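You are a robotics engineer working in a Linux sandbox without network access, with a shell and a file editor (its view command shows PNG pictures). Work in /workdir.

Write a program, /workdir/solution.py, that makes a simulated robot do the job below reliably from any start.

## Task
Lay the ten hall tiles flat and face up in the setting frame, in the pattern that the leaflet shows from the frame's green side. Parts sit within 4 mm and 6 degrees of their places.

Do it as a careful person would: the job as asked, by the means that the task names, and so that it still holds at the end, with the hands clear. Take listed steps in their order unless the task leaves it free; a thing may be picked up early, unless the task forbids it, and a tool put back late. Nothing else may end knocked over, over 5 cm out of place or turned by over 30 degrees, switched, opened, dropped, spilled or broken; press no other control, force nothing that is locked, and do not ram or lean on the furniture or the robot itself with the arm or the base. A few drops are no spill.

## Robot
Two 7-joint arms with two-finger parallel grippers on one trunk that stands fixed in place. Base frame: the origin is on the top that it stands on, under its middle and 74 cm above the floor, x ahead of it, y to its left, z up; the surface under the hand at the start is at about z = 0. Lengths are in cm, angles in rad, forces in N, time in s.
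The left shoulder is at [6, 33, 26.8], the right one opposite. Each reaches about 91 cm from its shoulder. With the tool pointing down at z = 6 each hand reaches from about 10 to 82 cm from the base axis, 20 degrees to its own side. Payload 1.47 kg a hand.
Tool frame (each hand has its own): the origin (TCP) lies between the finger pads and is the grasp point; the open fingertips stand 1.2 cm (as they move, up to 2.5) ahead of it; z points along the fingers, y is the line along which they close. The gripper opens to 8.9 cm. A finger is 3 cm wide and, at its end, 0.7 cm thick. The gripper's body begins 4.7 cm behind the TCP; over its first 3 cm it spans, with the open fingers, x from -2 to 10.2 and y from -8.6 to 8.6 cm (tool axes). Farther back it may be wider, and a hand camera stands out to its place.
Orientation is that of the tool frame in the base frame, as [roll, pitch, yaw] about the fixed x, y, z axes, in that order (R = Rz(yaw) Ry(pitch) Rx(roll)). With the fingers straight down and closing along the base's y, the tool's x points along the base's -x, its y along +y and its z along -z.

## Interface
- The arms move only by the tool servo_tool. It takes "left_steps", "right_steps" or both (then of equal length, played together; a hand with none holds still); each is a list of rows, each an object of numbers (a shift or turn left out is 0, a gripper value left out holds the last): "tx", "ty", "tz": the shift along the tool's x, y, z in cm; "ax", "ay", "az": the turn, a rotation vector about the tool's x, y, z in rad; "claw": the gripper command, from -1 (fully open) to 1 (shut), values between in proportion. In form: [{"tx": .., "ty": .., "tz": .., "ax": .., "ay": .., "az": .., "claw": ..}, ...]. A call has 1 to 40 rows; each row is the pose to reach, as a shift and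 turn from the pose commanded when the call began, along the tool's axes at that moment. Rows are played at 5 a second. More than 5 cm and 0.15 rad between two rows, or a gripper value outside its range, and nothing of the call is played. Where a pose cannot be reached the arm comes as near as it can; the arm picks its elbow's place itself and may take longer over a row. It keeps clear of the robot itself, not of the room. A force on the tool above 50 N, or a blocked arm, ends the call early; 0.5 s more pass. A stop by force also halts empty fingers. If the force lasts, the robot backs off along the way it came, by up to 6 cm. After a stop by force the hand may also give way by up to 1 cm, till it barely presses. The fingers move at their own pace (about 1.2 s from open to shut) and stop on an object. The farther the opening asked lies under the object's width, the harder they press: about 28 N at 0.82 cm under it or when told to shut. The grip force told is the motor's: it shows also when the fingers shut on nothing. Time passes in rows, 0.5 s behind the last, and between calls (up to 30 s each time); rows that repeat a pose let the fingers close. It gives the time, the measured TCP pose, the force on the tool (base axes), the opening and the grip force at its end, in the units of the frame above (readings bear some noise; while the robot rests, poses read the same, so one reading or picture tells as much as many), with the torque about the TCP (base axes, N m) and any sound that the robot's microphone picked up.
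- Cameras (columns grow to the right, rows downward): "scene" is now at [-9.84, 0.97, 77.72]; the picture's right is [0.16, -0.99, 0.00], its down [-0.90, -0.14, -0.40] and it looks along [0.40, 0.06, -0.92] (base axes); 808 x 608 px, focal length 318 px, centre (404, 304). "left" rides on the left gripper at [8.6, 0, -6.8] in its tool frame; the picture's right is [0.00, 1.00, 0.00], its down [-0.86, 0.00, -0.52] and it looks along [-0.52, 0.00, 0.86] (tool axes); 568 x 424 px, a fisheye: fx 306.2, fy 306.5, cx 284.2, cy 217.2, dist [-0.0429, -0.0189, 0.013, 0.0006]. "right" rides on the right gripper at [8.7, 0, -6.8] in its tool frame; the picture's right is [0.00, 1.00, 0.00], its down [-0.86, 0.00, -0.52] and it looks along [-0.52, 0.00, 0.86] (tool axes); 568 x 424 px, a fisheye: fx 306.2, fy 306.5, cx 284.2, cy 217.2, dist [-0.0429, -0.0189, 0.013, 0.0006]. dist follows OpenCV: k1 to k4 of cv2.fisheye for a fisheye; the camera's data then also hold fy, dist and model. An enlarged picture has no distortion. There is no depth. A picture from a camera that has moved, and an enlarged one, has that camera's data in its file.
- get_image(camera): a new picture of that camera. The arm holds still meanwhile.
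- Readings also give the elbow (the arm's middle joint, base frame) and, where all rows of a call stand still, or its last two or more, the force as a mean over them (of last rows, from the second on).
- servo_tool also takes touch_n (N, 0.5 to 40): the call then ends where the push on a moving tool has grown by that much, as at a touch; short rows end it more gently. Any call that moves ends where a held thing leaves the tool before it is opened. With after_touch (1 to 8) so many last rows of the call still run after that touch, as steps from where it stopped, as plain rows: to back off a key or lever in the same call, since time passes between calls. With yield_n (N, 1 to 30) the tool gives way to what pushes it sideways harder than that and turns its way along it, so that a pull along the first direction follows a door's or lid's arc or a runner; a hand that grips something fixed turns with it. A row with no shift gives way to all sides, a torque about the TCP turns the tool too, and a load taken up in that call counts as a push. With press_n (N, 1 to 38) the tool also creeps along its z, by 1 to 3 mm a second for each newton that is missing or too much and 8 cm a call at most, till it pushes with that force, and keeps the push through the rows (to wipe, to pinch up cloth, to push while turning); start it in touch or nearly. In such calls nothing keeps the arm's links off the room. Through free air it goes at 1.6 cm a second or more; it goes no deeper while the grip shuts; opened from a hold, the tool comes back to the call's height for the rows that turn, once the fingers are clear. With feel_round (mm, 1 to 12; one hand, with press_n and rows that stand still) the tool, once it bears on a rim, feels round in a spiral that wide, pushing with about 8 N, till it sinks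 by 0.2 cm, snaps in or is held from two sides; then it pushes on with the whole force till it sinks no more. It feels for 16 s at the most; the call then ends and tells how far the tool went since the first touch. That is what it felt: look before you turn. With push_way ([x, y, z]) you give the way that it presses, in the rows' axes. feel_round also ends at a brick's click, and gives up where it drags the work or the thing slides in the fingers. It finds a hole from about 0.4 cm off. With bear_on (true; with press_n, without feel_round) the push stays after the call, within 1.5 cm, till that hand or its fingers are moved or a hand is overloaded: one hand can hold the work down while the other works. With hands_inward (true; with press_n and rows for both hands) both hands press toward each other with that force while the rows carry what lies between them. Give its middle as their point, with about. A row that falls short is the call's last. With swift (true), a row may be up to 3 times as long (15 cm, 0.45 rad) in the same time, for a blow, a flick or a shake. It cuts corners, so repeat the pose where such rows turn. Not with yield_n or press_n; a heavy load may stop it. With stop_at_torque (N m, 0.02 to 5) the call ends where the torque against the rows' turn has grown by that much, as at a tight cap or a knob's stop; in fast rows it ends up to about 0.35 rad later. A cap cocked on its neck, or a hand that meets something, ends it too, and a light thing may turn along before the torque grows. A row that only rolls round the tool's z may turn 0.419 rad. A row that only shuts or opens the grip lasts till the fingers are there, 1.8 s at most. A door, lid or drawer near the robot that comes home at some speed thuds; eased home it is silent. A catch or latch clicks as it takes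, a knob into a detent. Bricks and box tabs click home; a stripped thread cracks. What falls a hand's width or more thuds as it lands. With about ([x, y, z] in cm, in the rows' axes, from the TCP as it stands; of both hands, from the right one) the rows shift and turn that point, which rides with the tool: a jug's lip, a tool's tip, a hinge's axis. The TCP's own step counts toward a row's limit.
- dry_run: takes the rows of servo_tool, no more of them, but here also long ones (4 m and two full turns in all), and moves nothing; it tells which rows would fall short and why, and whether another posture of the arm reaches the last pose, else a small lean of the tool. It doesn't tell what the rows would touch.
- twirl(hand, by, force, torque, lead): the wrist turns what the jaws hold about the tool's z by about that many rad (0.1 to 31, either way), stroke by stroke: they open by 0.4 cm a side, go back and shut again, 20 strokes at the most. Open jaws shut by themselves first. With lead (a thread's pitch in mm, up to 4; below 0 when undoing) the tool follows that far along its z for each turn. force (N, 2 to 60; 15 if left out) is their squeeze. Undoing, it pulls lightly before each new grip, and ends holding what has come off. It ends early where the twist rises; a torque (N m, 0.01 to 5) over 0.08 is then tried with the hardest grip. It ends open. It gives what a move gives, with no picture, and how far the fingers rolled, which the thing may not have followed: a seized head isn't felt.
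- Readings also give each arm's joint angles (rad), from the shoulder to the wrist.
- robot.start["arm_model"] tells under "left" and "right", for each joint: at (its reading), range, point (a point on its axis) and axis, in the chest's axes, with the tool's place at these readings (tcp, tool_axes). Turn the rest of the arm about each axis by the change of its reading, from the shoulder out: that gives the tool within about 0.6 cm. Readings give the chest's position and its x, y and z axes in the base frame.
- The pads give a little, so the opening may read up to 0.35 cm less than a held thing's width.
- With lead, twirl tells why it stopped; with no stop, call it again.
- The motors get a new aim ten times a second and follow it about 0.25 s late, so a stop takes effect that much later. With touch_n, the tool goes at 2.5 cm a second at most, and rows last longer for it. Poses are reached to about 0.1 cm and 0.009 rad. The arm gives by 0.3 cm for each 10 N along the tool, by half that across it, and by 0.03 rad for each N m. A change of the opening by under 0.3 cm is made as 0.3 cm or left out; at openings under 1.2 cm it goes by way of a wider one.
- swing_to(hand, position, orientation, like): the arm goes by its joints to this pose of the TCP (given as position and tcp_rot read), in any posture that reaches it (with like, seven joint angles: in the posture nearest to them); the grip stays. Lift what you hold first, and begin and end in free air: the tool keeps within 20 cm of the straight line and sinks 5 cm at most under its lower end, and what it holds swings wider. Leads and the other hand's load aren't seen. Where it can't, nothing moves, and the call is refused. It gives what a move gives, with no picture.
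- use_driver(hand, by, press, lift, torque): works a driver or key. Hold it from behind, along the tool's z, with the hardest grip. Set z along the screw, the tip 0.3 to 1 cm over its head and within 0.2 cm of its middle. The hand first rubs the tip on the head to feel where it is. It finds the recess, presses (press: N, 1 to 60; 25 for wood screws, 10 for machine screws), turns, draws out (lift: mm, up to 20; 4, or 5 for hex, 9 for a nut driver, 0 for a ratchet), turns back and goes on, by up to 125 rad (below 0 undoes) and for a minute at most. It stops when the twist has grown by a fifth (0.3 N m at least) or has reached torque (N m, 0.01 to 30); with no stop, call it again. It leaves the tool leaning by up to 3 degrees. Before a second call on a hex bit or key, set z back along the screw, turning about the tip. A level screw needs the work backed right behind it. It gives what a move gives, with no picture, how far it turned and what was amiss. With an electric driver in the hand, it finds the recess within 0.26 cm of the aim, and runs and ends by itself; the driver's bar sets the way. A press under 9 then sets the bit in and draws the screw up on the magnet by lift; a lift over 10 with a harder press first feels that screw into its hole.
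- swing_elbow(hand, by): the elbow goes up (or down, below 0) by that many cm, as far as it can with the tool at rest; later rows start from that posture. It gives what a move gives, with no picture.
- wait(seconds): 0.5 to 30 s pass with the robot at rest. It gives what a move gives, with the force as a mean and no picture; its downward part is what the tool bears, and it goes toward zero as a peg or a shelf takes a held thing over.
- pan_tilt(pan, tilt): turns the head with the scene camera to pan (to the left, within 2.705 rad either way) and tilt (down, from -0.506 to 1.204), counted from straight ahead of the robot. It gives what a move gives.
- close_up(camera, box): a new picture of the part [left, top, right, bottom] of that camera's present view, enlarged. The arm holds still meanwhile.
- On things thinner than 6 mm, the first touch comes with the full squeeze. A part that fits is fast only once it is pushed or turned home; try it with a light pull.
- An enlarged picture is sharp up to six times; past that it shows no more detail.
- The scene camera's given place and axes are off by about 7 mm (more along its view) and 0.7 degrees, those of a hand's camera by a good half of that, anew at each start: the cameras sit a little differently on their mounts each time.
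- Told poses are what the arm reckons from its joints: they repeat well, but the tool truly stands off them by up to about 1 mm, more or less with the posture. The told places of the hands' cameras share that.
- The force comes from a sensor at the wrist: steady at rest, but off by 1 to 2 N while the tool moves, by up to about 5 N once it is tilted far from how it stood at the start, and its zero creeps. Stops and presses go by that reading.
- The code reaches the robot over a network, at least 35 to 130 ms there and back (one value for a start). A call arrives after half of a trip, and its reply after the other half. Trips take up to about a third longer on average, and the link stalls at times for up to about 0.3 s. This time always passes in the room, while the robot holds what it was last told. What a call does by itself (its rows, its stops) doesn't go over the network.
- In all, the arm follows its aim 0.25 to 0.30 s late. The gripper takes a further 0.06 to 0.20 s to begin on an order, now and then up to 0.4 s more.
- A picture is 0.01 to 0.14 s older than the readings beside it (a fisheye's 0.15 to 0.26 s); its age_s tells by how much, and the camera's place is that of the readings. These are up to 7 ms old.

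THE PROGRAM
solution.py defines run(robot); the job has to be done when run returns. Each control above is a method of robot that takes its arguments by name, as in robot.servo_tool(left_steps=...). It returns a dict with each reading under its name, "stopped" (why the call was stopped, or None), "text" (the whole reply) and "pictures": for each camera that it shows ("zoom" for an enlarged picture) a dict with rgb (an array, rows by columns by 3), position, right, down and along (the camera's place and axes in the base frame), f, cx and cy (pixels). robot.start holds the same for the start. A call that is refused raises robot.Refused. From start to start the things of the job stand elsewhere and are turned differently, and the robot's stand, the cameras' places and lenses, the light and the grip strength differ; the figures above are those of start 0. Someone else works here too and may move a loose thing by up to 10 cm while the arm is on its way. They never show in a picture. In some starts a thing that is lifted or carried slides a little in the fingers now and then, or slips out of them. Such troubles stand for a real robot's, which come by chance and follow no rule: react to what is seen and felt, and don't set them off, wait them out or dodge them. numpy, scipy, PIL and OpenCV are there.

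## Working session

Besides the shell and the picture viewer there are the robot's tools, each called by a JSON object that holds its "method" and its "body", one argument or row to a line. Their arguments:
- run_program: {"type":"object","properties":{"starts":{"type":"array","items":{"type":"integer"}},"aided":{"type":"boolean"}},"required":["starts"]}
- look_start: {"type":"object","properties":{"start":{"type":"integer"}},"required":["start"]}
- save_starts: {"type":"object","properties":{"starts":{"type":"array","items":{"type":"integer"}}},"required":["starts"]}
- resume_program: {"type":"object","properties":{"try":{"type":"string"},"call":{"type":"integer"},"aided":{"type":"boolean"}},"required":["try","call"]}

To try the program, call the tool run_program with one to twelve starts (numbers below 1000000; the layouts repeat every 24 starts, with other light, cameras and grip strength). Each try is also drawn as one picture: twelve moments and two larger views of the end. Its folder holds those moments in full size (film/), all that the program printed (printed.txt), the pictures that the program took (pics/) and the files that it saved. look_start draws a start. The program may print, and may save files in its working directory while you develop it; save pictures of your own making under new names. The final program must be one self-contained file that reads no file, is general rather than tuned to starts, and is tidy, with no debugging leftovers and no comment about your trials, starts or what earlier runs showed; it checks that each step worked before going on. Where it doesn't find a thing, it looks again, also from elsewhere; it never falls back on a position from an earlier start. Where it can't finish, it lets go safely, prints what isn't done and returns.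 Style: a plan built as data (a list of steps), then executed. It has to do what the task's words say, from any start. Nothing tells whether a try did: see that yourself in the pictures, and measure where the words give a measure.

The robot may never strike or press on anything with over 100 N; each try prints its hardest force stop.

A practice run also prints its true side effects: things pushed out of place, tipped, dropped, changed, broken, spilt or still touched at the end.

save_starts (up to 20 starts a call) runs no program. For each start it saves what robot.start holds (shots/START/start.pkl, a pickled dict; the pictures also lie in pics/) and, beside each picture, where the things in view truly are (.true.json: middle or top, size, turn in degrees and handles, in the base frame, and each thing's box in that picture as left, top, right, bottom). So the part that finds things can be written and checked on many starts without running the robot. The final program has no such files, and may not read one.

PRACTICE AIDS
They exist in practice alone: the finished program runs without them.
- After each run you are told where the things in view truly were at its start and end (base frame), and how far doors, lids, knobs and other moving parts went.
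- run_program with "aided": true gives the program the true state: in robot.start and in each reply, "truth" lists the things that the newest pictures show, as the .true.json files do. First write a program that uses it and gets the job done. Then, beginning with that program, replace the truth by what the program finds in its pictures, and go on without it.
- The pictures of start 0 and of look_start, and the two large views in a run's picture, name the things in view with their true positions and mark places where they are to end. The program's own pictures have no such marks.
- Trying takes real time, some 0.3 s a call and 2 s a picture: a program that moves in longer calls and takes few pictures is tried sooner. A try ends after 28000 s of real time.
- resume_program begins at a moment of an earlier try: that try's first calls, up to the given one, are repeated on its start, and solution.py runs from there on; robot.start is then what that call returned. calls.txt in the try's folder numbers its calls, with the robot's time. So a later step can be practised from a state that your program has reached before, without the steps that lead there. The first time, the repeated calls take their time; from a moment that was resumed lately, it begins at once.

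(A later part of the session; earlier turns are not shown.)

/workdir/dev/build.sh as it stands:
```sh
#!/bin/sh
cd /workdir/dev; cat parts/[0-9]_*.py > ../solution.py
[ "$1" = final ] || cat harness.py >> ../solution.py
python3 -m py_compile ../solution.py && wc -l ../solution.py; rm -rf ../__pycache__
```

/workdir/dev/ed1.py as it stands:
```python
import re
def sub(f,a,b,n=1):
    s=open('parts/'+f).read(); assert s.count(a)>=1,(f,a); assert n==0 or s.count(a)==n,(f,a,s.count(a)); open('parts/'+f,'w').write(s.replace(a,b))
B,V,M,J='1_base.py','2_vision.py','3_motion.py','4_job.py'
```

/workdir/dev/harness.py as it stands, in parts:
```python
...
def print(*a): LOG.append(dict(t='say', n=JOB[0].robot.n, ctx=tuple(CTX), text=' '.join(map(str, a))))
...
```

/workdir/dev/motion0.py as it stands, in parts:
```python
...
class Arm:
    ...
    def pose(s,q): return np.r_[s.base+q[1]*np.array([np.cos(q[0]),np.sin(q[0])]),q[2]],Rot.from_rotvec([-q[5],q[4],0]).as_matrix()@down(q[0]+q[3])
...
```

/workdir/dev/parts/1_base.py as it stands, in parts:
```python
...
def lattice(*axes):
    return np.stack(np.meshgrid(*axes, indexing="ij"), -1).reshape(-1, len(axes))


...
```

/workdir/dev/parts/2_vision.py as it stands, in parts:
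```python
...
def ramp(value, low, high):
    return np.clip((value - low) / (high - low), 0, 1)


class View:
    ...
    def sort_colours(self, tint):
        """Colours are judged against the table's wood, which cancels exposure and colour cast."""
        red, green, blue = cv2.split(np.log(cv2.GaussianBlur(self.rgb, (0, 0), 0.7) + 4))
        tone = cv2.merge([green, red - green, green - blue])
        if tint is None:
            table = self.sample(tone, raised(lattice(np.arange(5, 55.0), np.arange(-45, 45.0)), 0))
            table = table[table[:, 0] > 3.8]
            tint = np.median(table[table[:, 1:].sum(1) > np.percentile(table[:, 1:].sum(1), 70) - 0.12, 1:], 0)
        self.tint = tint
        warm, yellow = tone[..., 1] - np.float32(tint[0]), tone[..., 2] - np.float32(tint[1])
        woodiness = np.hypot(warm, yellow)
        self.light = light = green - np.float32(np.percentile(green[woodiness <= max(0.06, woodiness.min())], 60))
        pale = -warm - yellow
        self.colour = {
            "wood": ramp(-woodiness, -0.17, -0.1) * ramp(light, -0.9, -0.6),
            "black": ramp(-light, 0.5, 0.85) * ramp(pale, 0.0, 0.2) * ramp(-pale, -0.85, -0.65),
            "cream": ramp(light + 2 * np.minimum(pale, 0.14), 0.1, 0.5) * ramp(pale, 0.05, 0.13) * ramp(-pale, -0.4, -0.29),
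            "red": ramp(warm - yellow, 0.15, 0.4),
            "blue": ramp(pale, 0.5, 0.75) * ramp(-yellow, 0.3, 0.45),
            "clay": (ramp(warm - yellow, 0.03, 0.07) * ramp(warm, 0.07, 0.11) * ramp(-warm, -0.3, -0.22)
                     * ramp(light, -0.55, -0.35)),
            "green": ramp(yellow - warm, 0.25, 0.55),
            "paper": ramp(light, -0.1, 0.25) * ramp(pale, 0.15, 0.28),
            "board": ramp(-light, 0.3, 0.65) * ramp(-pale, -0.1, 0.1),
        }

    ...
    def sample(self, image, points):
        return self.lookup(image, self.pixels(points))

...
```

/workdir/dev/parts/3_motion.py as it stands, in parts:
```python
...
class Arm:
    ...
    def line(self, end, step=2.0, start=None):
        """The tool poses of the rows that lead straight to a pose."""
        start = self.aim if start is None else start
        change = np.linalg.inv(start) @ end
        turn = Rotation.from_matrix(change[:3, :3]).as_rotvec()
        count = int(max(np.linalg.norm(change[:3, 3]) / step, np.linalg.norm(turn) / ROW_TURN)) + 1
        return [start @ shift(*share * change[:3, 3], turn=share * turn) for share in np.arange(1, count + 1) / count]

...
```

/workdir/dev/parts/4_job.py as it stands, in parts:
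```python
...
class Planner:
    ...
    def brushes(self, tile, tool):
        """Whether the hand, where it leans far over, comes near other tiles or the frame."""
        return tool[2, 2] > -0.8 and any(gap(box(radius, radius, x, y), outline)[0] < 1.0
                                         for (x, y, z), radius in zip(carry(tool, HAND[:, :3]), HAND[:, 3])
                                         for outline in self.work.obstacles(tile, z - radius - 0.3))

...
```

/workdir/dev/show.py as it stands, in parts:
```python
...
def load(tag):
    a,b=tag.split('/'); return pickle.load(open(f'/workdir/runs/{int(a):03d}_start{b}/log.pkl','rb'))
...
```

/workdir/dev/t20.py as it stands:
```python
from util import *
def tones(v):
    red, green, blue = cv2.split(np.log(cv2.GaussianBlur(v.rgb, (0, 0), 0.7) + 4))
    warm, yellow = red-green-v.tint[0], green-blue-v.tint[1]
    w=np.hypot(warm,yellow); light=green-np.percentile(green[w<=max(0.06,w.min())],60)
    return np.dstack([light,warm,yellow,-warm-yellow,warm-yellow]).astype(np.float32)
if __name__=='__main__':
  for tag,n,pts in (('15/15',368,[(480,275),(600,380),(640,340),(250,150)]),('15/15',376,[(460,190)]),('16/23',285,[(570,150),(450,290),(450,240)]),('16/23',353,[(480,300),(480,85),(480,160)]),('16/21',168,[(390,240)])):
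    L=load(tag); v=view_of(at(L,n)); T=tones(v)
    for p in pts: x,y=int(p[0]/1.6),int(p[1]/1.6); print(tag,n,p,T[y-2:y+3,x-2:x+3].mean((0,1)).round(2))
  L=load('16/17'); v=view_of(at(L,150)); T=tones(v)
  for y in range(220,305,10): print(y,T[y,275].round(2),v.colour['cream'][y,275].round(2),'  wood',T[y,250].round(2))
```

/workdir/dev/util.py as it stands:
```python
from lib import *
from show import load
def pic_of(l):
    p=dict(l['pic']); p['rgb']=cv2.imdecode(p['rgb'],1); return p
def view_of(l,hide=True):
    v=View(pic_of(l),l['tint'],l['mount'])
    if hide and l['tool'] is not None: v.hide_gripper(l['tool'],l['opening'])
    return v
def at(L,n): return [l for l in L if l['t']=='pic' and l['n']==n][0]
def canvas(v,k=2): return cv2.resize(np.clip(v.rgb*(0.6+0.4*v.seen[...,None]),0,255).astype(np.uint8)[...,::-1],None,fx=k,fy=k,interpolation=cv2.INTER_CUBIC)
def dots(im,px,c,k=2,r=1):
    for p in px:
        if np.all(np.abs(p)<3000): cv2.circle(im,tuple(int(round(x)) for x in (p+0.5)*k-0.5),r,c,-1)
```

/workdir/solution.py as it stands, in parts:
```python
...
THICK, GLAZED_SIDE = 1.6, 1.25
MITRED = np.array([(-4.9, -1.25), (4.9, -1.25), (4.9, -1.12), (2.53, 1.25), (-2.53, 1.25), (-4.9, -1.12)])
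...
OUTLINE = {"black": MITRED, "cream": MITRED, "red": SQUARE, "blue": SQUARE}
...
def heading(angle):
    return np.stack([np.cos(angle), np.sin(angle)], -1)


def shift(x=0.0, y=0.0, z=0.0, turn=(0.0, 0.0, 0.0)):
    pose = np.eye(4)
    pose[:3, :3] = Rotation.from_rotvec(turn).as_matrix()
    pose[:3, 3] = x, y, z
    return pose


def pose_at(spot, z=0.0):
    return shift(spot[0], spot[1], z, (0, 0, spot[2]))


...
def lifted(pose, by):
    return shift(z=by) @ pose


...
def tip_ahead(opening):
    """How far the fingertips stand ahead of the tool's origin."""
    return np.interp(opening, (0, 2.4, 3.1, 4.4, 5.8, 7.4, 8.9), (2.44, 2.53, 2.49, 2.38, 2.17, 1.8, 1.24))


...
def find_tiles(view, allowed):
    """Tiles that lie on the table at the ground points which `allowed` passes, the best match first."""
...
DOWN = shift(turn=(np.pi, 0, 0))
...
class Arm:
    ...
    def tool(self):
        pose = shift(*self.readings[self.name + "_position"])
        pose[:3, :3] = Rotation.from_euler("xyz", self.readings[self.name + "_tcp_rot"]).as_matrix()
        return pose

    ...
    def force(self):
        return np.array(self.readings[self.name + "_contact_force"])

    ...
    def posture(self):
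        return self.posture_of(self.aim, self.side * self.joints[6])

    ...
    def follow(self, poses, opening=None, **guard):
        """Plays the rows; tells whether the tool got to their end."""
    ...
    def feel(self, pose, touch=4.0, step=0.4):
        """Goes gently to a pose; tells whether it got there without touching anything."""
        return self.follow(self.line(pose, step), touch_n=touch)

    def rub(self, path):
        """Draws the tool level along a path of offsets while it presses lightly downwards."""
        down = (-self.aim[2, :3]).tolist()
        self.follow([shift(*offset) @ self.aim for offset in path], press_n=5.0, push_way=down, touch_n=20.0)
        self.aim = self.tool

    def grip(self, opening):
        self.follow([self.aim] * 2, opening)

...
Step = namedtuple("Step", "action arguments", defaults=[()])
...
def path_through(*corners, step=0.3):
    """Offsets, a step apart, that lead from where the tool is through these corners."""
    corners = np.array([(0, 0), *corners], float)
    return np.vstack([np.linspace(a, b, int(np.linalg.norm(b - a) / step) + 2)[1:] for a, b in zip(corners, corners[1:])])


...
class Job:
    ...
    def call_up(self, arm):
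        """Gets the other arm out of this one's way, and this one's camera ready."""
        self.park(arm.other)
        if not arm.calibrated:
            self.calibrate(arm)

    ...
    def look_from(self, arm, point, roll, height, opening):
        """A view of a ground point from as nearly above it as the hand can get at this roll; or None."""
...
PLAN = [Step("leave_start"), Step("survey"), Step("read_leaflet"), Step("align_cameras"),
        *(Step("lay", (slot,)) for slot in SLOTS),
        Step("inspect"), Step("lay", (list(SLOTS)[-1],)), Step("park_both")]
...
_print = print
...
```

View /tmp/a.png

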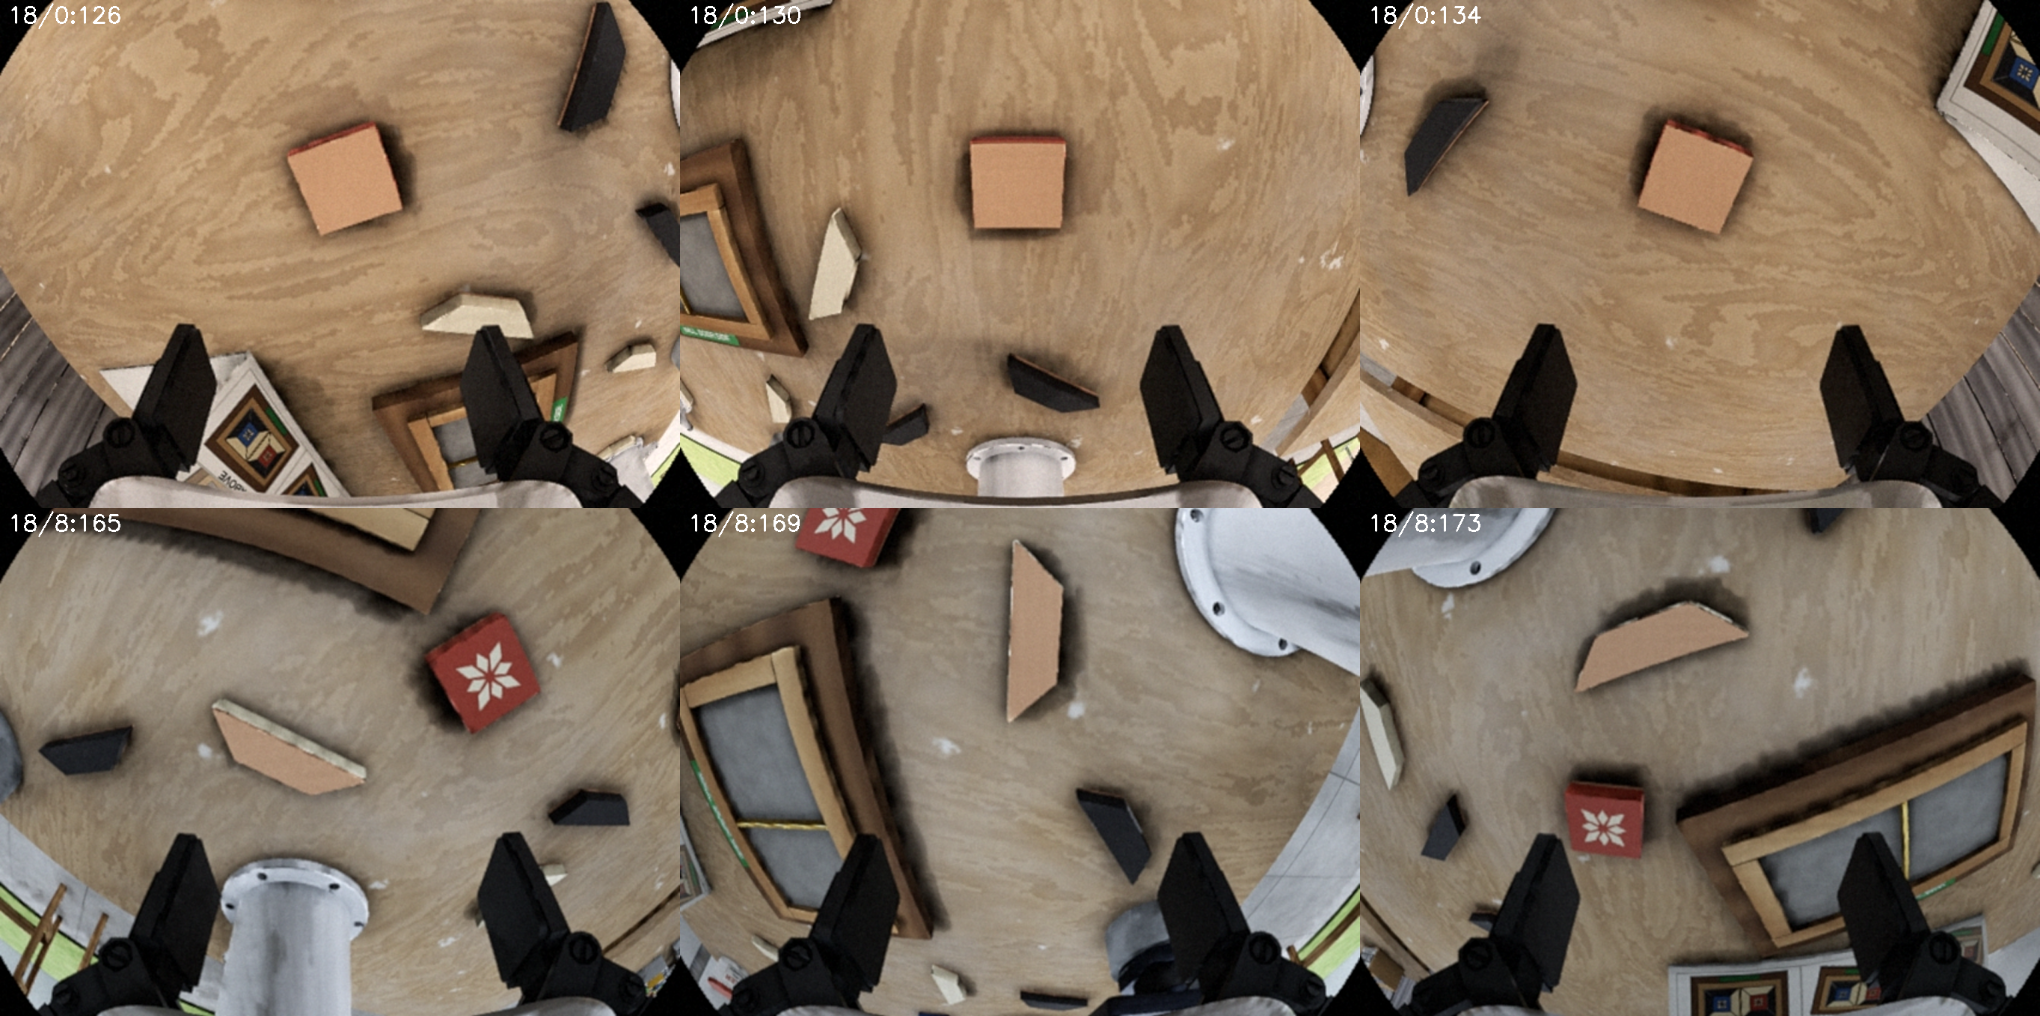

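```bash
cd /workdir/dev; cat > t29.py <<'E'
from t20 import *
import glob,sys
for tag,lo,hi in (('18/0',123,134),('18/8',160,175),('15/15',365,376),('16/23',283,293)):
    L=load(tag)
    for l in [l for l in L if l['t']=='pic' and lo<=l['n']<=hi]:
        v=view_of(l); T=tones(v)
        for t in [t for t in l['truth'] or [] if t['tilt']>170]:
            p=np.array(t['centre'])+np.c_[lattice((-.4,0,.4),(-.4,0,.4)),np.full(9,0.8)]
            wood=T[(v.colour['wood']>0.9)&(v.seen>0)]
            print(tag,l['n'],v.sample(T,p).mean(0).round(2),v.sample(v.rgb,p).mean(0).round(),'tint',v.tint.round(2),'wood w-y',np.percentile(wood[:,4],(1,50,99)).round(2),'warm',np.percentile(wood[:,1],(1,50,99)).round(2))
E
python3 t29.py
```

```text
18/8 165 [ 0.05  0.1   0.04 -0.14  0.05] [174. 144. 120.] tint [0.09 0.14] wood w-y [-0.05  0.    0.06] warm [-0.05 -0.    0.09]
18/8 169 [ 0.04  0.1   0.04 -0.15  0.06] [175. 144. 119.] tint [0.09 0.14] wood w-y [-0.05  0.01  0.06] warm [-0.04 -0.    0.09]
18/8 173 [ 0.05  0.1   0.04 -0.14  0.06] [162. 133. 111.] tint [0.09 0.14] wood w-y [-0.05  0.01  0.06] warm [-0.04 -0.01  0.09]
15/15 368 [-0.03  0.13  0.05 -0.17  0.08] [159. 125. 101.] tint [0.11 0.16] wood w-y [-0.04 -0.01  0.04] warm [-0.04  0.    0.05]
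15/15 372 [ 0.    0.12  0.05 -0.17  0.08] [154. 122.  98.] tint [0.11 0.16] wood w-y [-0.04 -0.01  0.04] warm [-0.04  0.    0.05]
15/15 376 [-0.04  0.13  0.04 -0.18  0.09] [160. 126. 102.] tint [0.11 0.16] wood w-y [-0.04 -0.01  0.04] warm [-0.04  0.    0.05]
```

```bash
cd /workdir/dev; cat > t30.py <<'E'
from t20 import *
rows=[]
for tag,n in (('18/0',130),('18/8',173),('15/15',372),('16/23',289)):
    l=[l for l in load(tag) if l['t']=='pic' and l['n']>=n][0]; v=view_of(l); T=cv2.GaussianBlur(tones(v),(0,0),1.2)
    sc=np.full((424,568,3),255,np.uint8); m=(T[...,0]>-0.4)&(v.seen>0); P=T[m][::3]
    H,_,_=np.histogram2d(-P[:,1],P[:,2],bins=(424,568),range=((-0.25,0.174),(-0.284,0.284))); sc=cv2.applyColorMap((255*ramp(np.log1p(H),0,4)).astype(np.uint8),cv2.COLORMAP_HOT)
    for g in (-.2,-.1,0,.1,.2): cv2.line(sc,(int(284+g*1000),0),(int(284+g*1000),423),(90,90,90)); cv2.line(sc,(0,int(250-g*1000)),(567,int(250-g*1000)),(90,90,90))
    rows.append(np.vstack([v.rgb[...,::-1].astype(np.uint8),cv2.applyColorMap((255*ramp(T[...,4],-0.06,0.12)).astype(np.uint8),cv2.COLORMAP_TURBO),sc]))
cv2.imwrite('/tmp/a.png',cv2.resize(np.hstack(rows),None,fx=0.8,fy=0.8,interpolation=cv2.INTER_AREA))
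E
python3 t30.py
```

```text
(no output)
```

View /tmp/a.png

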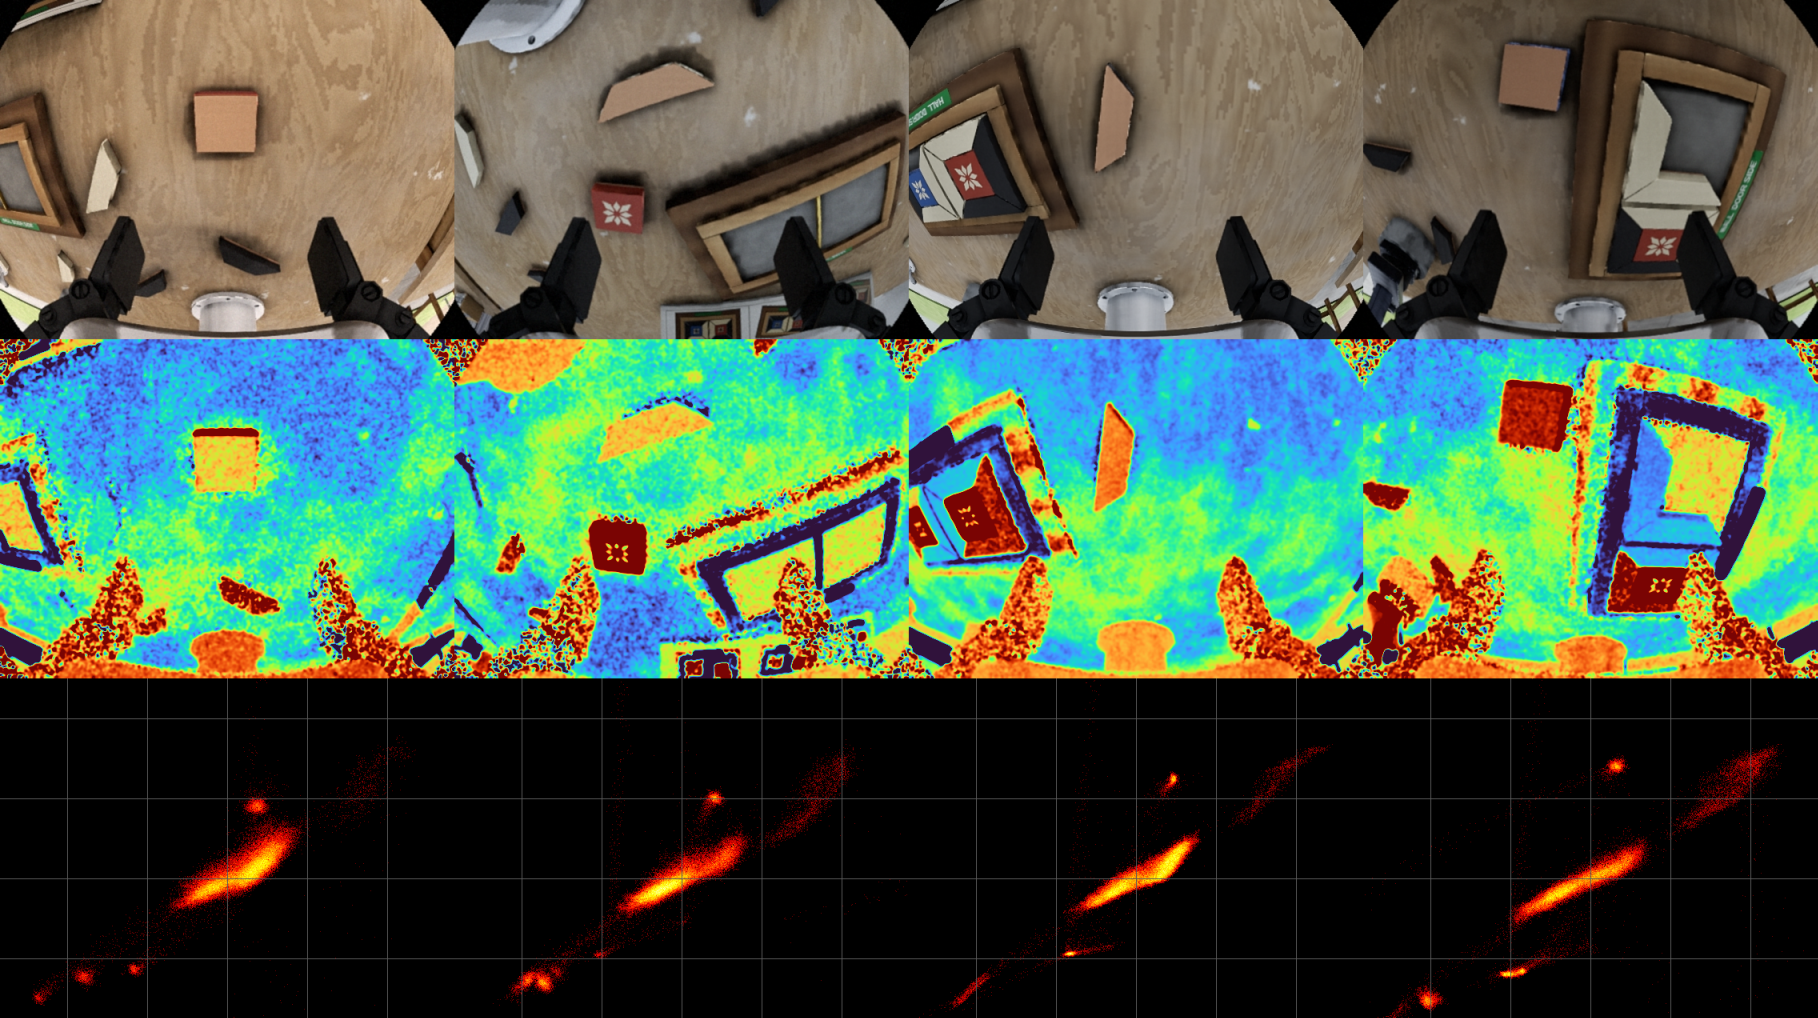

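```bash
cd /workdir/dev; cat > /tmp/e.py <<'E'
exec(open('ed1.py').read())
sub(V,'''            "clay": (ramp(warm - yellow, 0.03, 0.07) * ramp(warm, 0.07, 0.11) * ramp(-warm, -0.3, -0.22)
                     * ramp(light, -0.55, -0.35)),
''','''            "clay": ramp(pink, 0.028, 0.05) * ramp(-pink, -0.25, -0.18) * ramp(warm, 0.02, 0.06) * ramp(light, -0.5, -0.3),
''')
sub(V,'''        pale = -warm - yellow
''','''        pale, pink = -warm - yellow, cv2.GaussianBlur(warm - 0.62 * yellow, (0, 0), 1.0)
''')
sub(J,'z - radius - 0.3))','z - radius - 2.5))')
E
python3 /tmp/e.py; sed -i 's/kind=ctx.split()\[1\]; near=np.array(eval(ctx\[ctx.index(.\[.):\]))/kind=ctx.split()[1]; near=np.array(eval(ctx[ctx.index("["):ctx.index("]")+1]))/' t25.py; OMP_NUM_THREADS=1 python3 t25.py '01[568]' | awk '$5!="0.0," || $0~/back/ || $0!~/z 0.8/' ; cat > t31.py <<'E'
from util import *
rows=[]
for tag,n in (('18/0',130),('18/8',173),('15/15',383),('16/23',357),('16/23',361),('16/23',365)):
    l=[l for l in load(tag) if l['t']=='pic' and l['n']>=n][0]; v=view_of(l)
    rows.append(cv2.resize(np.vstack([v.rgb[...,::-1].astype(np.uint8),cv2.cvtColor((255*v.colour['clay']*v.seen).astype(np.uint8),cv2.COLOR_GRAY2BGR)]),(500,750),interpolation=cv2.INTER_AREA))
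cv2.imwrite('/tmp/a.png',np.vstack([np.hstack(rows[:3]),np.hstack(rows[3:])]))
E
python3 t31.py
```

```text
15/0:72 black [0.95, 0.0, 0.51, 0.49] face tilt 1 | true tilt 0 z 0.8 err [0. 0. 0.] yaw 0 7s
15/10:180 cream [0.98, 0.0, 0.54, 0.5] face tilt 1 | true tilt 0 z 0.8 err [-0.   0.1  0. ] yaw 1 7s
15/14:181 cream [0.98, 0.0, 0.56, 0.54] face tilt 1 | true tilt 0 z 0.8 err [-0.1 -0.   0. ] yaw 0 7s
15/15:71 black [0.95, 0.0, 0.5, 0.52] face tilt 3 | true tilt 0 z 0.8 err [ 0.1 -0.   0. ] yaw 0 6s
15/15:376 black [0.0, 0.93, 0.0, 0.0] back tilt 176 | true tilt 180 z 0.8 err [ 0.  -0.1  0. ] yaw 0 2s
15/2:64 black [0.72, 0.0, 0.45, 0.5] face tilt 5 | true tilt 0 z 2.7 err [-0.3 -0.   0.1] yaw -0 6s
15/2:83 black [0.73, 0.0, 0.47, 0.59] face tilt 3 | true tilt 0 z 2.7 err [ 0.1 -0.1  0. ] yaw -0 6s
15/2:149 red [0.98, 0.0, 0.53] face tilt 2 | true tilt 0 z 3.4 err [ 0.1 -0.   0.1] yaw 0 3s
16/11:334 black [0.92, 0.0, 0.46, 0.47] face tilt 2 | true tilt 0 z 0.8 err [-0.1 -0.1  0.1] yaw -1 6s
16/11:372 black [0.34, 0.0, 0.61, 0.89] short edge tilt 90 | true tilt 90 z 1.3 err [-0.1 -0.1 -0.2] yaw -0 6s
16/11:409 black [0.93, 0.0, 0.54, 0.5] face tilt 1 | true tilt 0 z 0.8 err [-0.1  0.1  0.1] yaw 0 7s
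16/12:127 red [0.98, 0.0, 0.39] face tilt 2 | true tilt 0 z 0.8 err [ 0.  -0.   0.1] yaw 0 3s
16/12:151 red [0.98, 0.0, 0.4] face tilt 1 | true tilt 0 z 0.8 err [-0.  -0.   0.1] yaw -0 3s
16/12:253 cream [1.0, 0.0, 0.61, 0.5] face tilt 5 | true tilt 5 z 3.2 err [-0. -0. -0.] yaw 0 7s
16/12:470 black [0.93, 0.0, 0.49, 0.51] face tilt 1 | true tilt 0 z 0.8 err [-0.1 -0.1  0. ] yaw -1 6s
16/16:373 black [0.97, 0.0, 0.53, 0.51] face tilt 4 | true tilt 0 z 0.8 err [ 0.  -0.1  0. ] yaw -0 7s
16/17:62 black [0.95, 0.0, 0.52, 0.52] face tilt 1 | true tilt 0 z 0.8 err [-0.   0.1 -0.1] yaw 0 6s
16/17:175 cream [0.98, 0.0, 0.57, 0.51] face tilt 0 | true tilt 0 z 0.8 err [ 0.1  0.1 -0.1] yaw 0 7s
16/18:218 cream [0.87, 0.0, 0.49, 0.52] face tilt 1 | true tilt 0 z 0.8 err [-0.   0.1  0. ] yaw -1 7s
16/19:228 cream [0.93, 0.0, 0.52, 0.48] face tilt 3 | true tilt 0 z 0.8 err [ 0.1 -0.1  0.1] yaw -0 7s
16/19:247 cream [0.94, 0.0, 0.55, 0.45] face tilt 1 | true tilt 0 z 0.8 err [-0. -0.  0.] yaw 0 7s
16/20:94 black [0.96, 0.0, 0.53, 0.67] face tilt 0 | true tilt 0 z 0.8 err [ 0.  -0.  -0.1] yaw 0 7s
16/20:170 red [0.97, 0.0, 0.37] face tilt 2 | true tilt 0 z 0.8 err [ 0.  -0.   0.1] yaw 0 3s
16/21:62 black [0.95, 0.0, 0.48, 0.5] face tilt 3 | true tilt 0 z 0.8 err [0.  0.  0.1] yaw 1 7s
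16/21:140 red [0.97, 0.0, 0.53] face tilt 1 | true tilt 0 z 0.8 err [0.1 0.1 0.1] yaw 0 3s
16/21:168 red [0.95, 0.0, 0.5] face tilt 3 | true tilt 0 z 2.7 err [-0.   0.1  0.2] yaw -0 3s
16/21:185 red [0.95, 0.0, 0.51] face tilt 3 | true tilt 0 z 2.7 err [0.  0.1 0.2] yaw -1 3s
16/21:215 red [0.94, 0.0, 0.47] face tilt 2 | true tilt 0 z 2.7 err [0.1 0.1 0.2] yaw -1 3s
16/21:245 red [0.96, 0.0, 0.5] face tilt 2 | true tilt 0 z 2.7 err [0.  0.1 0.1] yaw 0 3s
16/21:378 cream [0.99, 0.0, 0.54, 0.51] face tilt 0 | true tilt 0 z 0.8 err [ 0.1 -0.   0.1] yaw 1 7s
16/21:551 black [0.94, 0.0, 0.49, 0.47] face tilt 2 | true tilt 0 z 0.8 err [0.1 0.  0. ] yaw -0 7s
16/22:155 cream [0.99, 0.0, 0.57, 0.56] face tilt 16 | true tilt 17 z 3.1 err [ 0.1 -0.  -0. ] yaw 0 7s
16/23:246 blue [0.98, 0.0, 0.54] face tilt 2 | true tilt 0 z 0.8 err [-0. -0.  0.] yaw 0 3s
16/23:272 blue [0.96, 0.0, 0.5] face tilt 20 | true tilt 23 z 3.6 err [-0.1  0.  -0. ] yaw -0 3s
16/23:293 blue [0.0, 0.91, 0.0] back tilt 179 2s
18/0:50 black [0.96, 0.0, 0.51, 0.48] face tilt 1 | true tilt 0 z 0.8 err [ 0. -0. -0.] yaw 0 7s
18/0:75 black [0.95, 0.0, 0.47, 0.52] face tilt 3 | true tilt 0 z 0.8 err [0.1 0.  0. ] yaw 0 6s
18/0:109 red [0.96, 0.0, 0.34] face tilt 3 | true tilt 0 z 0.8 err [0.  0.  0.1] yaw -0 3s
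18/0:134 red [0.0, 0.86, 0.0] back tilt 180 2s
18/0:159 red [0.98, 0.0, 0.51] face tilt 1 | true tilt 0 z 0.8 err [0.  0.  0.1] yaw 0 3s
18/0:171 cream [0.99, 0.0, 0.54, 0.53] face tilt 4 | true tilt 0 z 0.8 err [0. 0. 0.] yaw -0 7s
18/0:204 cream [0.97, 0.0, 0.52, 0.49] face tilt 1 | true tilt 0 z 0.8 err [ 0.   0.1 -0. ] yaw 0 8s
18/5:50 black [0.92, 0.0, 0.51, 0.54] face tilt 1 | true tilt 0 z 0.8 err [-0.1  0.  -0.1] yaw 0 6s
18/5:75 black [0.96, 0.0, 0.5, 0.5] face tilt 0 | true tilt 0 z 0.8 err [-0.  -0.  -0.1] yaw 0 6s
18/5:87 red [0.95, 0.0, 0.39] face tilt 2 | true tilt 0 z 0.8 err [-0.   0.   0.1] yaw -0 3s
18/5:112 red [0.94, 0.0, 0.38] face tilt 2 | true tilt 0 z 0.8 err [-0.1 -0.   0.1] yaw -0 3s
18/5:124 cream [0.99, 0.0, 0.55, 0.52] face tilt 2 | true tilt 0 z 0.8 err [-0. -0.  0.] yaw 0 7s
18/5:149 cream [0.99, 0.0, 0.53, 0.54] face tilt 1 | true tilt 0 z 0.8 err [-0.1 -0.   0. ] yaw 0 6s
18/8:50 black [0.96, 0.0, 0.51, 0.57] face tilt 2 | true tilt 0 z 0.8 err [-0.  -0.   0.1] yaw -0 7s
18/8:97 black [0.94, 0.0, 0.38, 0.52] face tilt 4 | true tilt 0 z 0.8 err [ 0.  -0.1  0. ] yaw 0 7s
18/8:112 red [0.96, 0.0, 0.36] face tilt 2 | true tilt 0 z 0.8 err [-0.  -0.   0.1] yaw -0 3s
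18/8:130 red [0.96, 0.0, 0.38] face tilt 3 | true tilt 0 z 0.8 err [-0.  -0.   0.2] yaw -0 3s
18/8:144 cream [0.98, 0.0, 0.58, 0.41] face tilt 0 | true tilt 0 z 0.8 err [-0.  -0.1  0. ] yaw 1 7s
18/8:173 cream [0.35, 0.92, 0.23, 0.24] back tilt 177 | true tilt 180 z 0.8 err [-0.  -0.   0.1] yaw 0 8s
```

View /tmp/a.png

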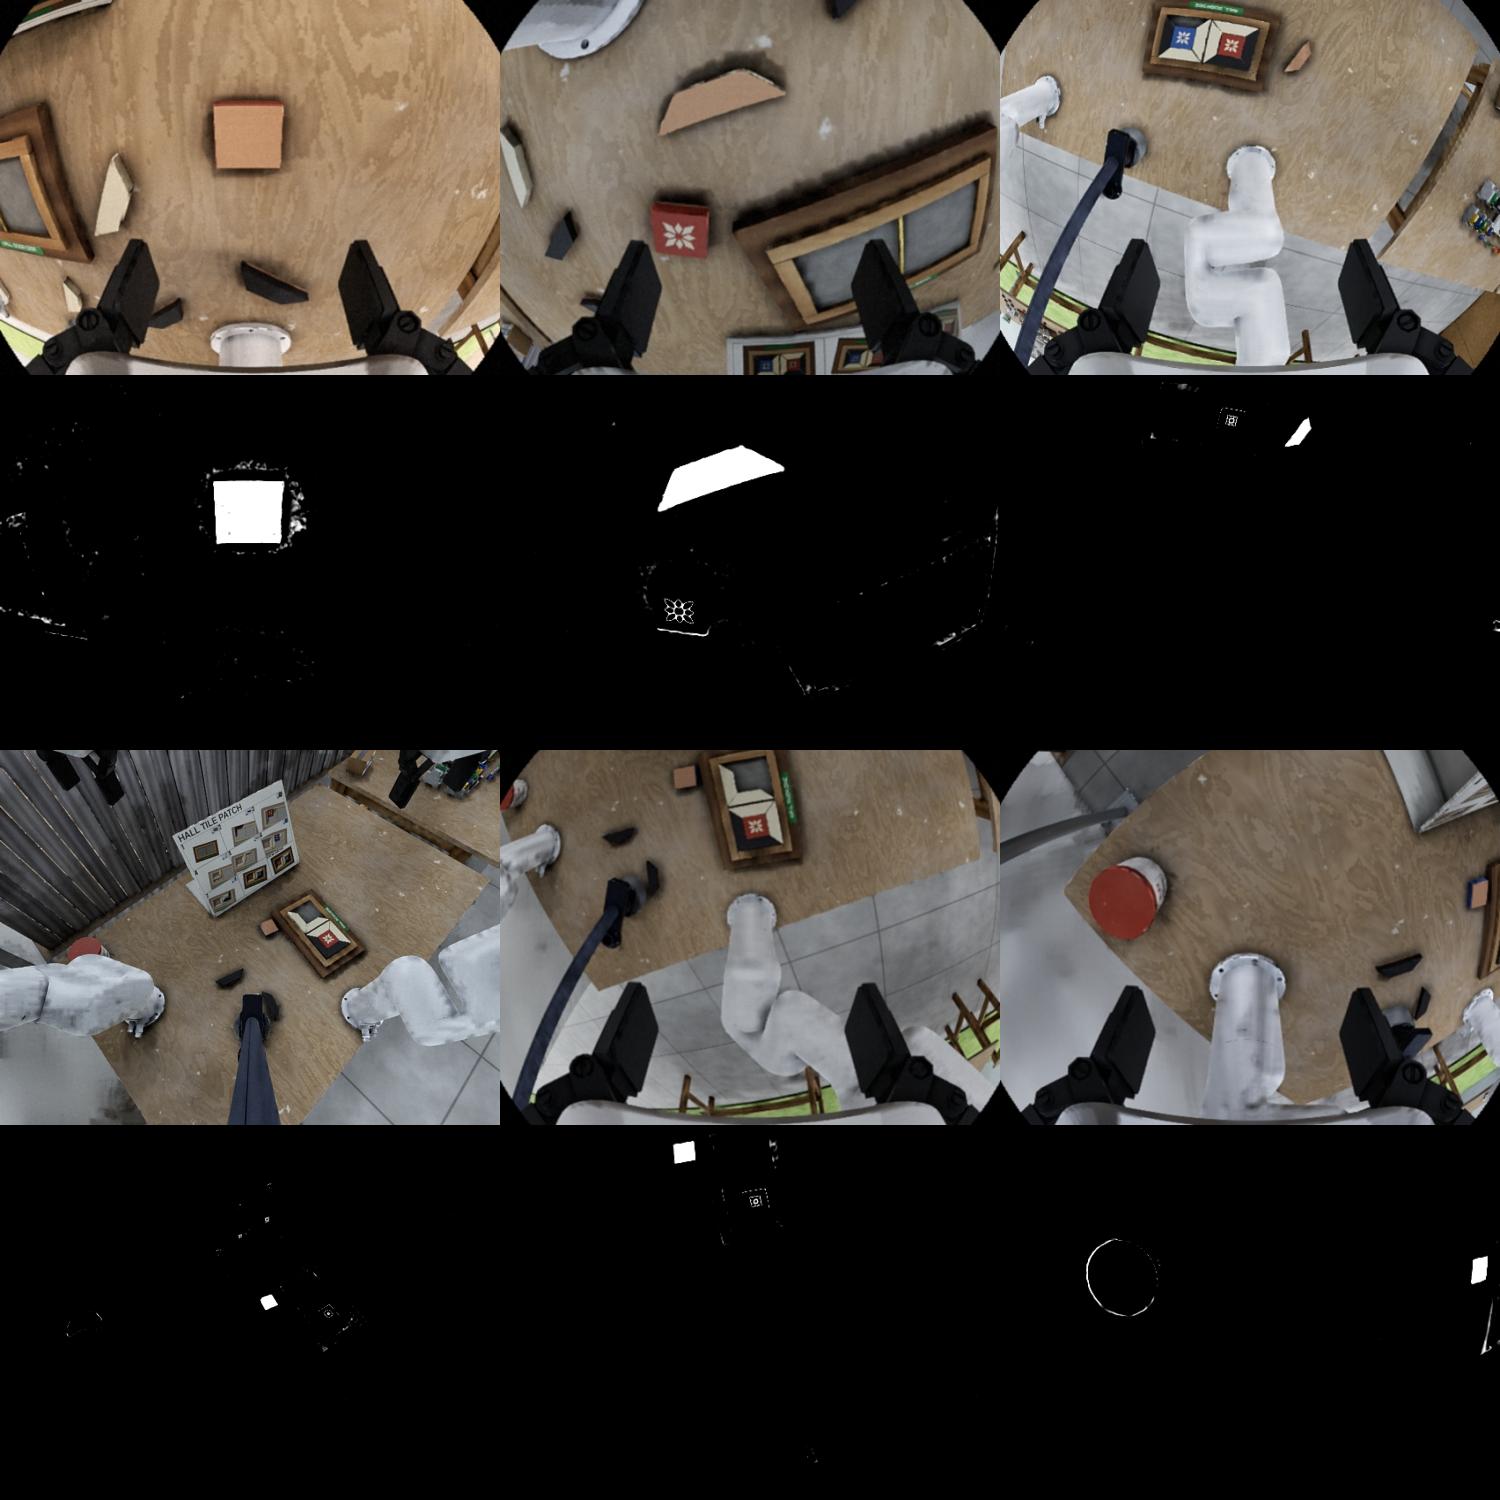

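```bash
cd /workdir/dev; cat > exp3.py <<'E'

def _rubs(self):
    arm = self.arms[1]; self.call_up(arm); rng = np.random.default_rng(1); stats = {}
    tile = min([t for t in self.work.tiles if OUTLINE[t.kind] is MITRED], key=lambda t: np.linalg.norm(t.pose[:2, 3] - (30, -40)))
    kind, home, at = tile.kind, tile.pose[:2, 3], tile.pose[:2, 3]
    for k in range(75):
        variant = 'ABC'[k % 3]
        if k % 5 == 0:
            v = self.look_from(arm, at, 0, 13, 4.0); seen = [t for t in find_tiles(v, lambda p: np.linalg.norm(p - at, axis=-1) < 9) if t.kind == kind]
            at = min(seen, key=lambda t: np.linalg.norm(t.pose[:2, 3] - at)).pose[:2, 3]
        goal = home + 2.5 * heading(rng.uniform(0, 7))
        while np.linalg.norm(goal - at) < 3: goal = home + 3 * heading(rng.uniform(0, 7))
        path = path_through(goal - at, step=0.5)
        y = rng.choice((1, -1)); yaw = arm.posture[0] + rng.uniform(-1, 1); op = 0.6 if variant == 'B' else 0.0
        press = pose_at((*at, yaw), THICK) @ DOWN @ shift(turn=(-0.3 * y, 0, 0)) @ shift(0, (0.7 + op / 2) * y, -tip_ahead(0))
        arm.follow(arm.line(lifted(press, 1.8)), op); arm.grip(op)
        if arm.feel(lifted(press, -0.6), step=0.2): _print('no touch'); continue
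        start = arm.tool[:2, 3]; f0 = arm.force[2]
        if variant == 'C': arm.follow([shift(*o, -0.1) @ arm.aim for o in path], touch_n=20.0); arm.aim = arm.tool
        else: arm.rub(path)
        stats.setdefault(variant, []).append((round(float(f0)), round(float(arm.force[2])), (self.readings['stopped'] or '').split('):')[-1][22:50]))
        at = at + arm.tool[:2, 3] - start
        arm.follow(arm.line(lifted(arm.aim, 2.0)))
    for v, s in stats.items(): _print(v, len(s), [x[2] for x in s if x[2]], [x[:2] for x in s])
Job.rubs = _rubs
PLAN[4:] = [Step('rubs'), Step('park_both')]
E
./build.sh; cat exp3.py >> ../solution.py
```

```text
2057 ../solution.py
```

{"method": "run_program", "body": {
  "starts": [17,8],
  "aided": true
}}

```text
start 17: the program ran to its end; ended at 739 s after 482 calls; force stops 0; side effects: none; picture: runs/019_start17/film.png
truly, at the start (base frame, cm): tile setting frame middle [27.4, 0.4, 1.3], turned 122.0 degrees; red flower tile middle [47.4, -25.2, 0.8], turned -13.0 degrees; black mitred tile middle [31.1, 25.9, 0.8], turned -107.0 degrees; black mitred tile middle [42.1, -37.3, 0.8], turned -7.0 degrees; cream mitred tile middle [17.5, -23.1, 0.8], turned -136.0 degrees; cream mitred tile middle [15.9, 22.4, 0.8], turned 162.0 degrees; blue flower tile middle [33.2, 37.0, 0.8], turned -17.0 degrees; cream mitred tile middle [20.8, 46.2, 0.8], turned -104.0 degrees; cream mitred tile middle [28.9, -29.3, 0.8], turned 171.0 degrees; black mitred tile middle [41.7, 49.2, 0.8], turned 33.0 degrees; black mitred tile middle [23.2, -38.3, 0.8], turned 134.0 degrees; hall tile leaflet middle [56.8, 4.0, 13.3], turned -92.0 degrees
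truly, at the end (base frame, cm): tile setting frame middle [27.4, 0.4, 1.3], turned 122.0 degrees; red flower tile middle [47.4, -25.2, 0.8], turned -13.0 degrees; black mitred tile middle [31.1, 25.9, 0.8], turned -107.0 degrees; black mitred tile middle [42.1, -37.3, 0.8], turned -7.0 degrees; cream mitred tile middle [17.5, -23.1, 0.8], turned -136.0 degrees; cream mitred tile middle [15.9, 22.4, 0.8], turned 162.0 degrees; blue flower tile middle [33.2, 37.0, 0.8], turned -17.0 degrees; cream mitred tile middle [20.8, 46.2, 0.8], turned -104.0 degrees; cream mitred tile middle [28.9, -29.3, 0.8], turned 171.0 degrees; black mitred tile middle [41.7, 49.2, 0.8], turned 33.0 degrees; black mitred tile middle [23.9, -35.8, 0.8], turned 127.0 degrees
no touch
no touch
no touch
no touch
no touch
no touch
no touch
A 24 [] [(0, 0), (0, 6), (6, 4), (0, 0), (0, 4), (0, 8), (1, 4), (1, 4), (1, 4), (0, 4), (0, 4), (0, 0), (1, 4), (1, 6), (0, 7), (1, 4), (0, 6), (0, 0), (0, 4), (0, 4), (0, 0), (0, 0), (0, 0), (0, 0)]
B 23 [] [(3, 4), (2, 2), (0, 0), (1, 2), (0, 3), (0, 0), (0, 0), (0, 0), (1, 6), (0, 0), (0, 0), (2, 4), (0, 0), (0, 0), (1, 4), (0, 0), (0, 0), (2, 3), (1, 3), (1, 6), (1, 4), (0, 3), (0, 3)]
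C 21 [] [(1, 4), (0, 3), (0, 0), (0, 3), (0, 3), (0, 3), (2, 4), (0, 3), (1, 4), (0, 0), (1, 6), (0, 0), (0, 0), (0, 0), (0, 0), (0, 0), (0, 0), (9, 4), (0, 3), (0, 4), (0, 0)]
GOOD 0 worst 0.00 0 laid 0 dry 27 cpu 17 setbacks 0 []

start 8: the program ran to its end; ended at 794 s after 476 calls; force stops 7, the hardest at 50 N; side effects: none; picture: runs/019_start8/film.png
truly, at the start (base frame, cm): tile setting frame middle [34.4, -7.6, 1.3], turned 106.0 degrees; red flower tile middle [29.5, -29.0, 0.8], turned 76.0 degrees; black mitred tile middle [12.3, -0.5, 0.8], turned 133.0 degrees; black mitred tile middle [43.8, -45.2, 0.8], turned 52.0 degrees; cream mitred tile middle [19.9, -46.9, 0.8], turned -9.0 degrees; cream mitred tile middle [44.8, 23.7, 0.8], turned -22.0 degrees; blue flower tile middle [19.8, 33.1, 0.8], turned -72.0 degrees; cream mitred tile middle [18.5, 16.2, 0.8], turned 106.0 degrees; cream mitred tile middle [17.5, -26.9, 0.8], turned -86.0 degrees; black mitred tile middle [5.5, 17.9, 0.8], turned -11.0 degrees; black mitred tile middle [30.2, -45.0, 0.8], turned -56.0 degrees; hall tile leaflet middle [61.8, -8.6, 13.3], turned -95.0 degrees
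truly, at the end (base frame, cm): tile setting frame middle [34.4, -7.6, 1.3], turned 106.0 degrees; red flower tile middle [29.5, -29.0, 0.8], turned 76.0 degrees; black mitred tile middle [12.3, -0.5, 0.8], turned 133.0 degrees; black mitred tile middle [43.8, -45.2, 0.8], turned 52.0 degrees; cream mitred tile middle [19.9, -46.9, 0.8], turned -9.0 degrees; cream mitred tile middle [44.8, 23.7, 0.8], turned -22.0 degrees; blue flower tile middle [19.8, 33.1, 0.8], turned -72.0 degrees; cream mitred tile middle [18.5, 16.2, 0.8], turned 106.0 degrees; cream mitred tile middle [17.5, -26.9, 0.8], turned -86.0 degrees; black mitred tile middle [5.5, 17.9, 0.8], turned -11.0 degrees; black mitred tile middle [30.3, -47.9, 0.8], turned -27.0 degrees
A 25 [' passed its limit at 50 N (t', ' passed its limit at 50 N (t', ' passed its limit at 50 N (t'] [(1, 2), (1, 5), (2, 4), (0, 5), (1, 4), (1, 4), (0, 4), (0, 1), (0, 7), (1, 5), (3, 3), (0, 4), (0, 6), (0, 4), (1, 4), (1, 2), (1, 0), (1, 5), (4, 6), (1, 7), (4, 6), (0, 4), (1, 5), (1, 4), (0, 3)]
B 25 [' passed its limit at 50 N (t', ' passed its limit at 50 N (t', ' passed its limit at 50 N (t', ' passed its limit at 50 N (t'] [(1, 4), (1, 3), (1, 3), (1, 1), (1, 1), (1, 0), (1, 3), (2, 3), (2, 4), (1, 4), (2, 4), (0, 5), (1, 7), (0, 7), (2, 5), (1, 4), (3, 0), (1, 4), (1, 3), (1, 4), (0, 4), (1, 4), (1, 4), (0, 5), (1, 4)]
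C 25 [] [(1, 5), (4, 3), (0, 4), (1, 0), (0, 0), (1, 4), (0, 4), (0, 4), (7, 3), (3, 0), (0, 4), (0, 3), (0, 4), (1, 6), (0, 3), (0, 6), (0, 3), (0, 5), (1, 2), (0, 4), (1, 3), (0, 3), (2, 4), (1, 4), (1, 4)]
GOOD 0 worst 0.00 0 laid 0 dry 22 cpu 16 setbacks 0 []
```

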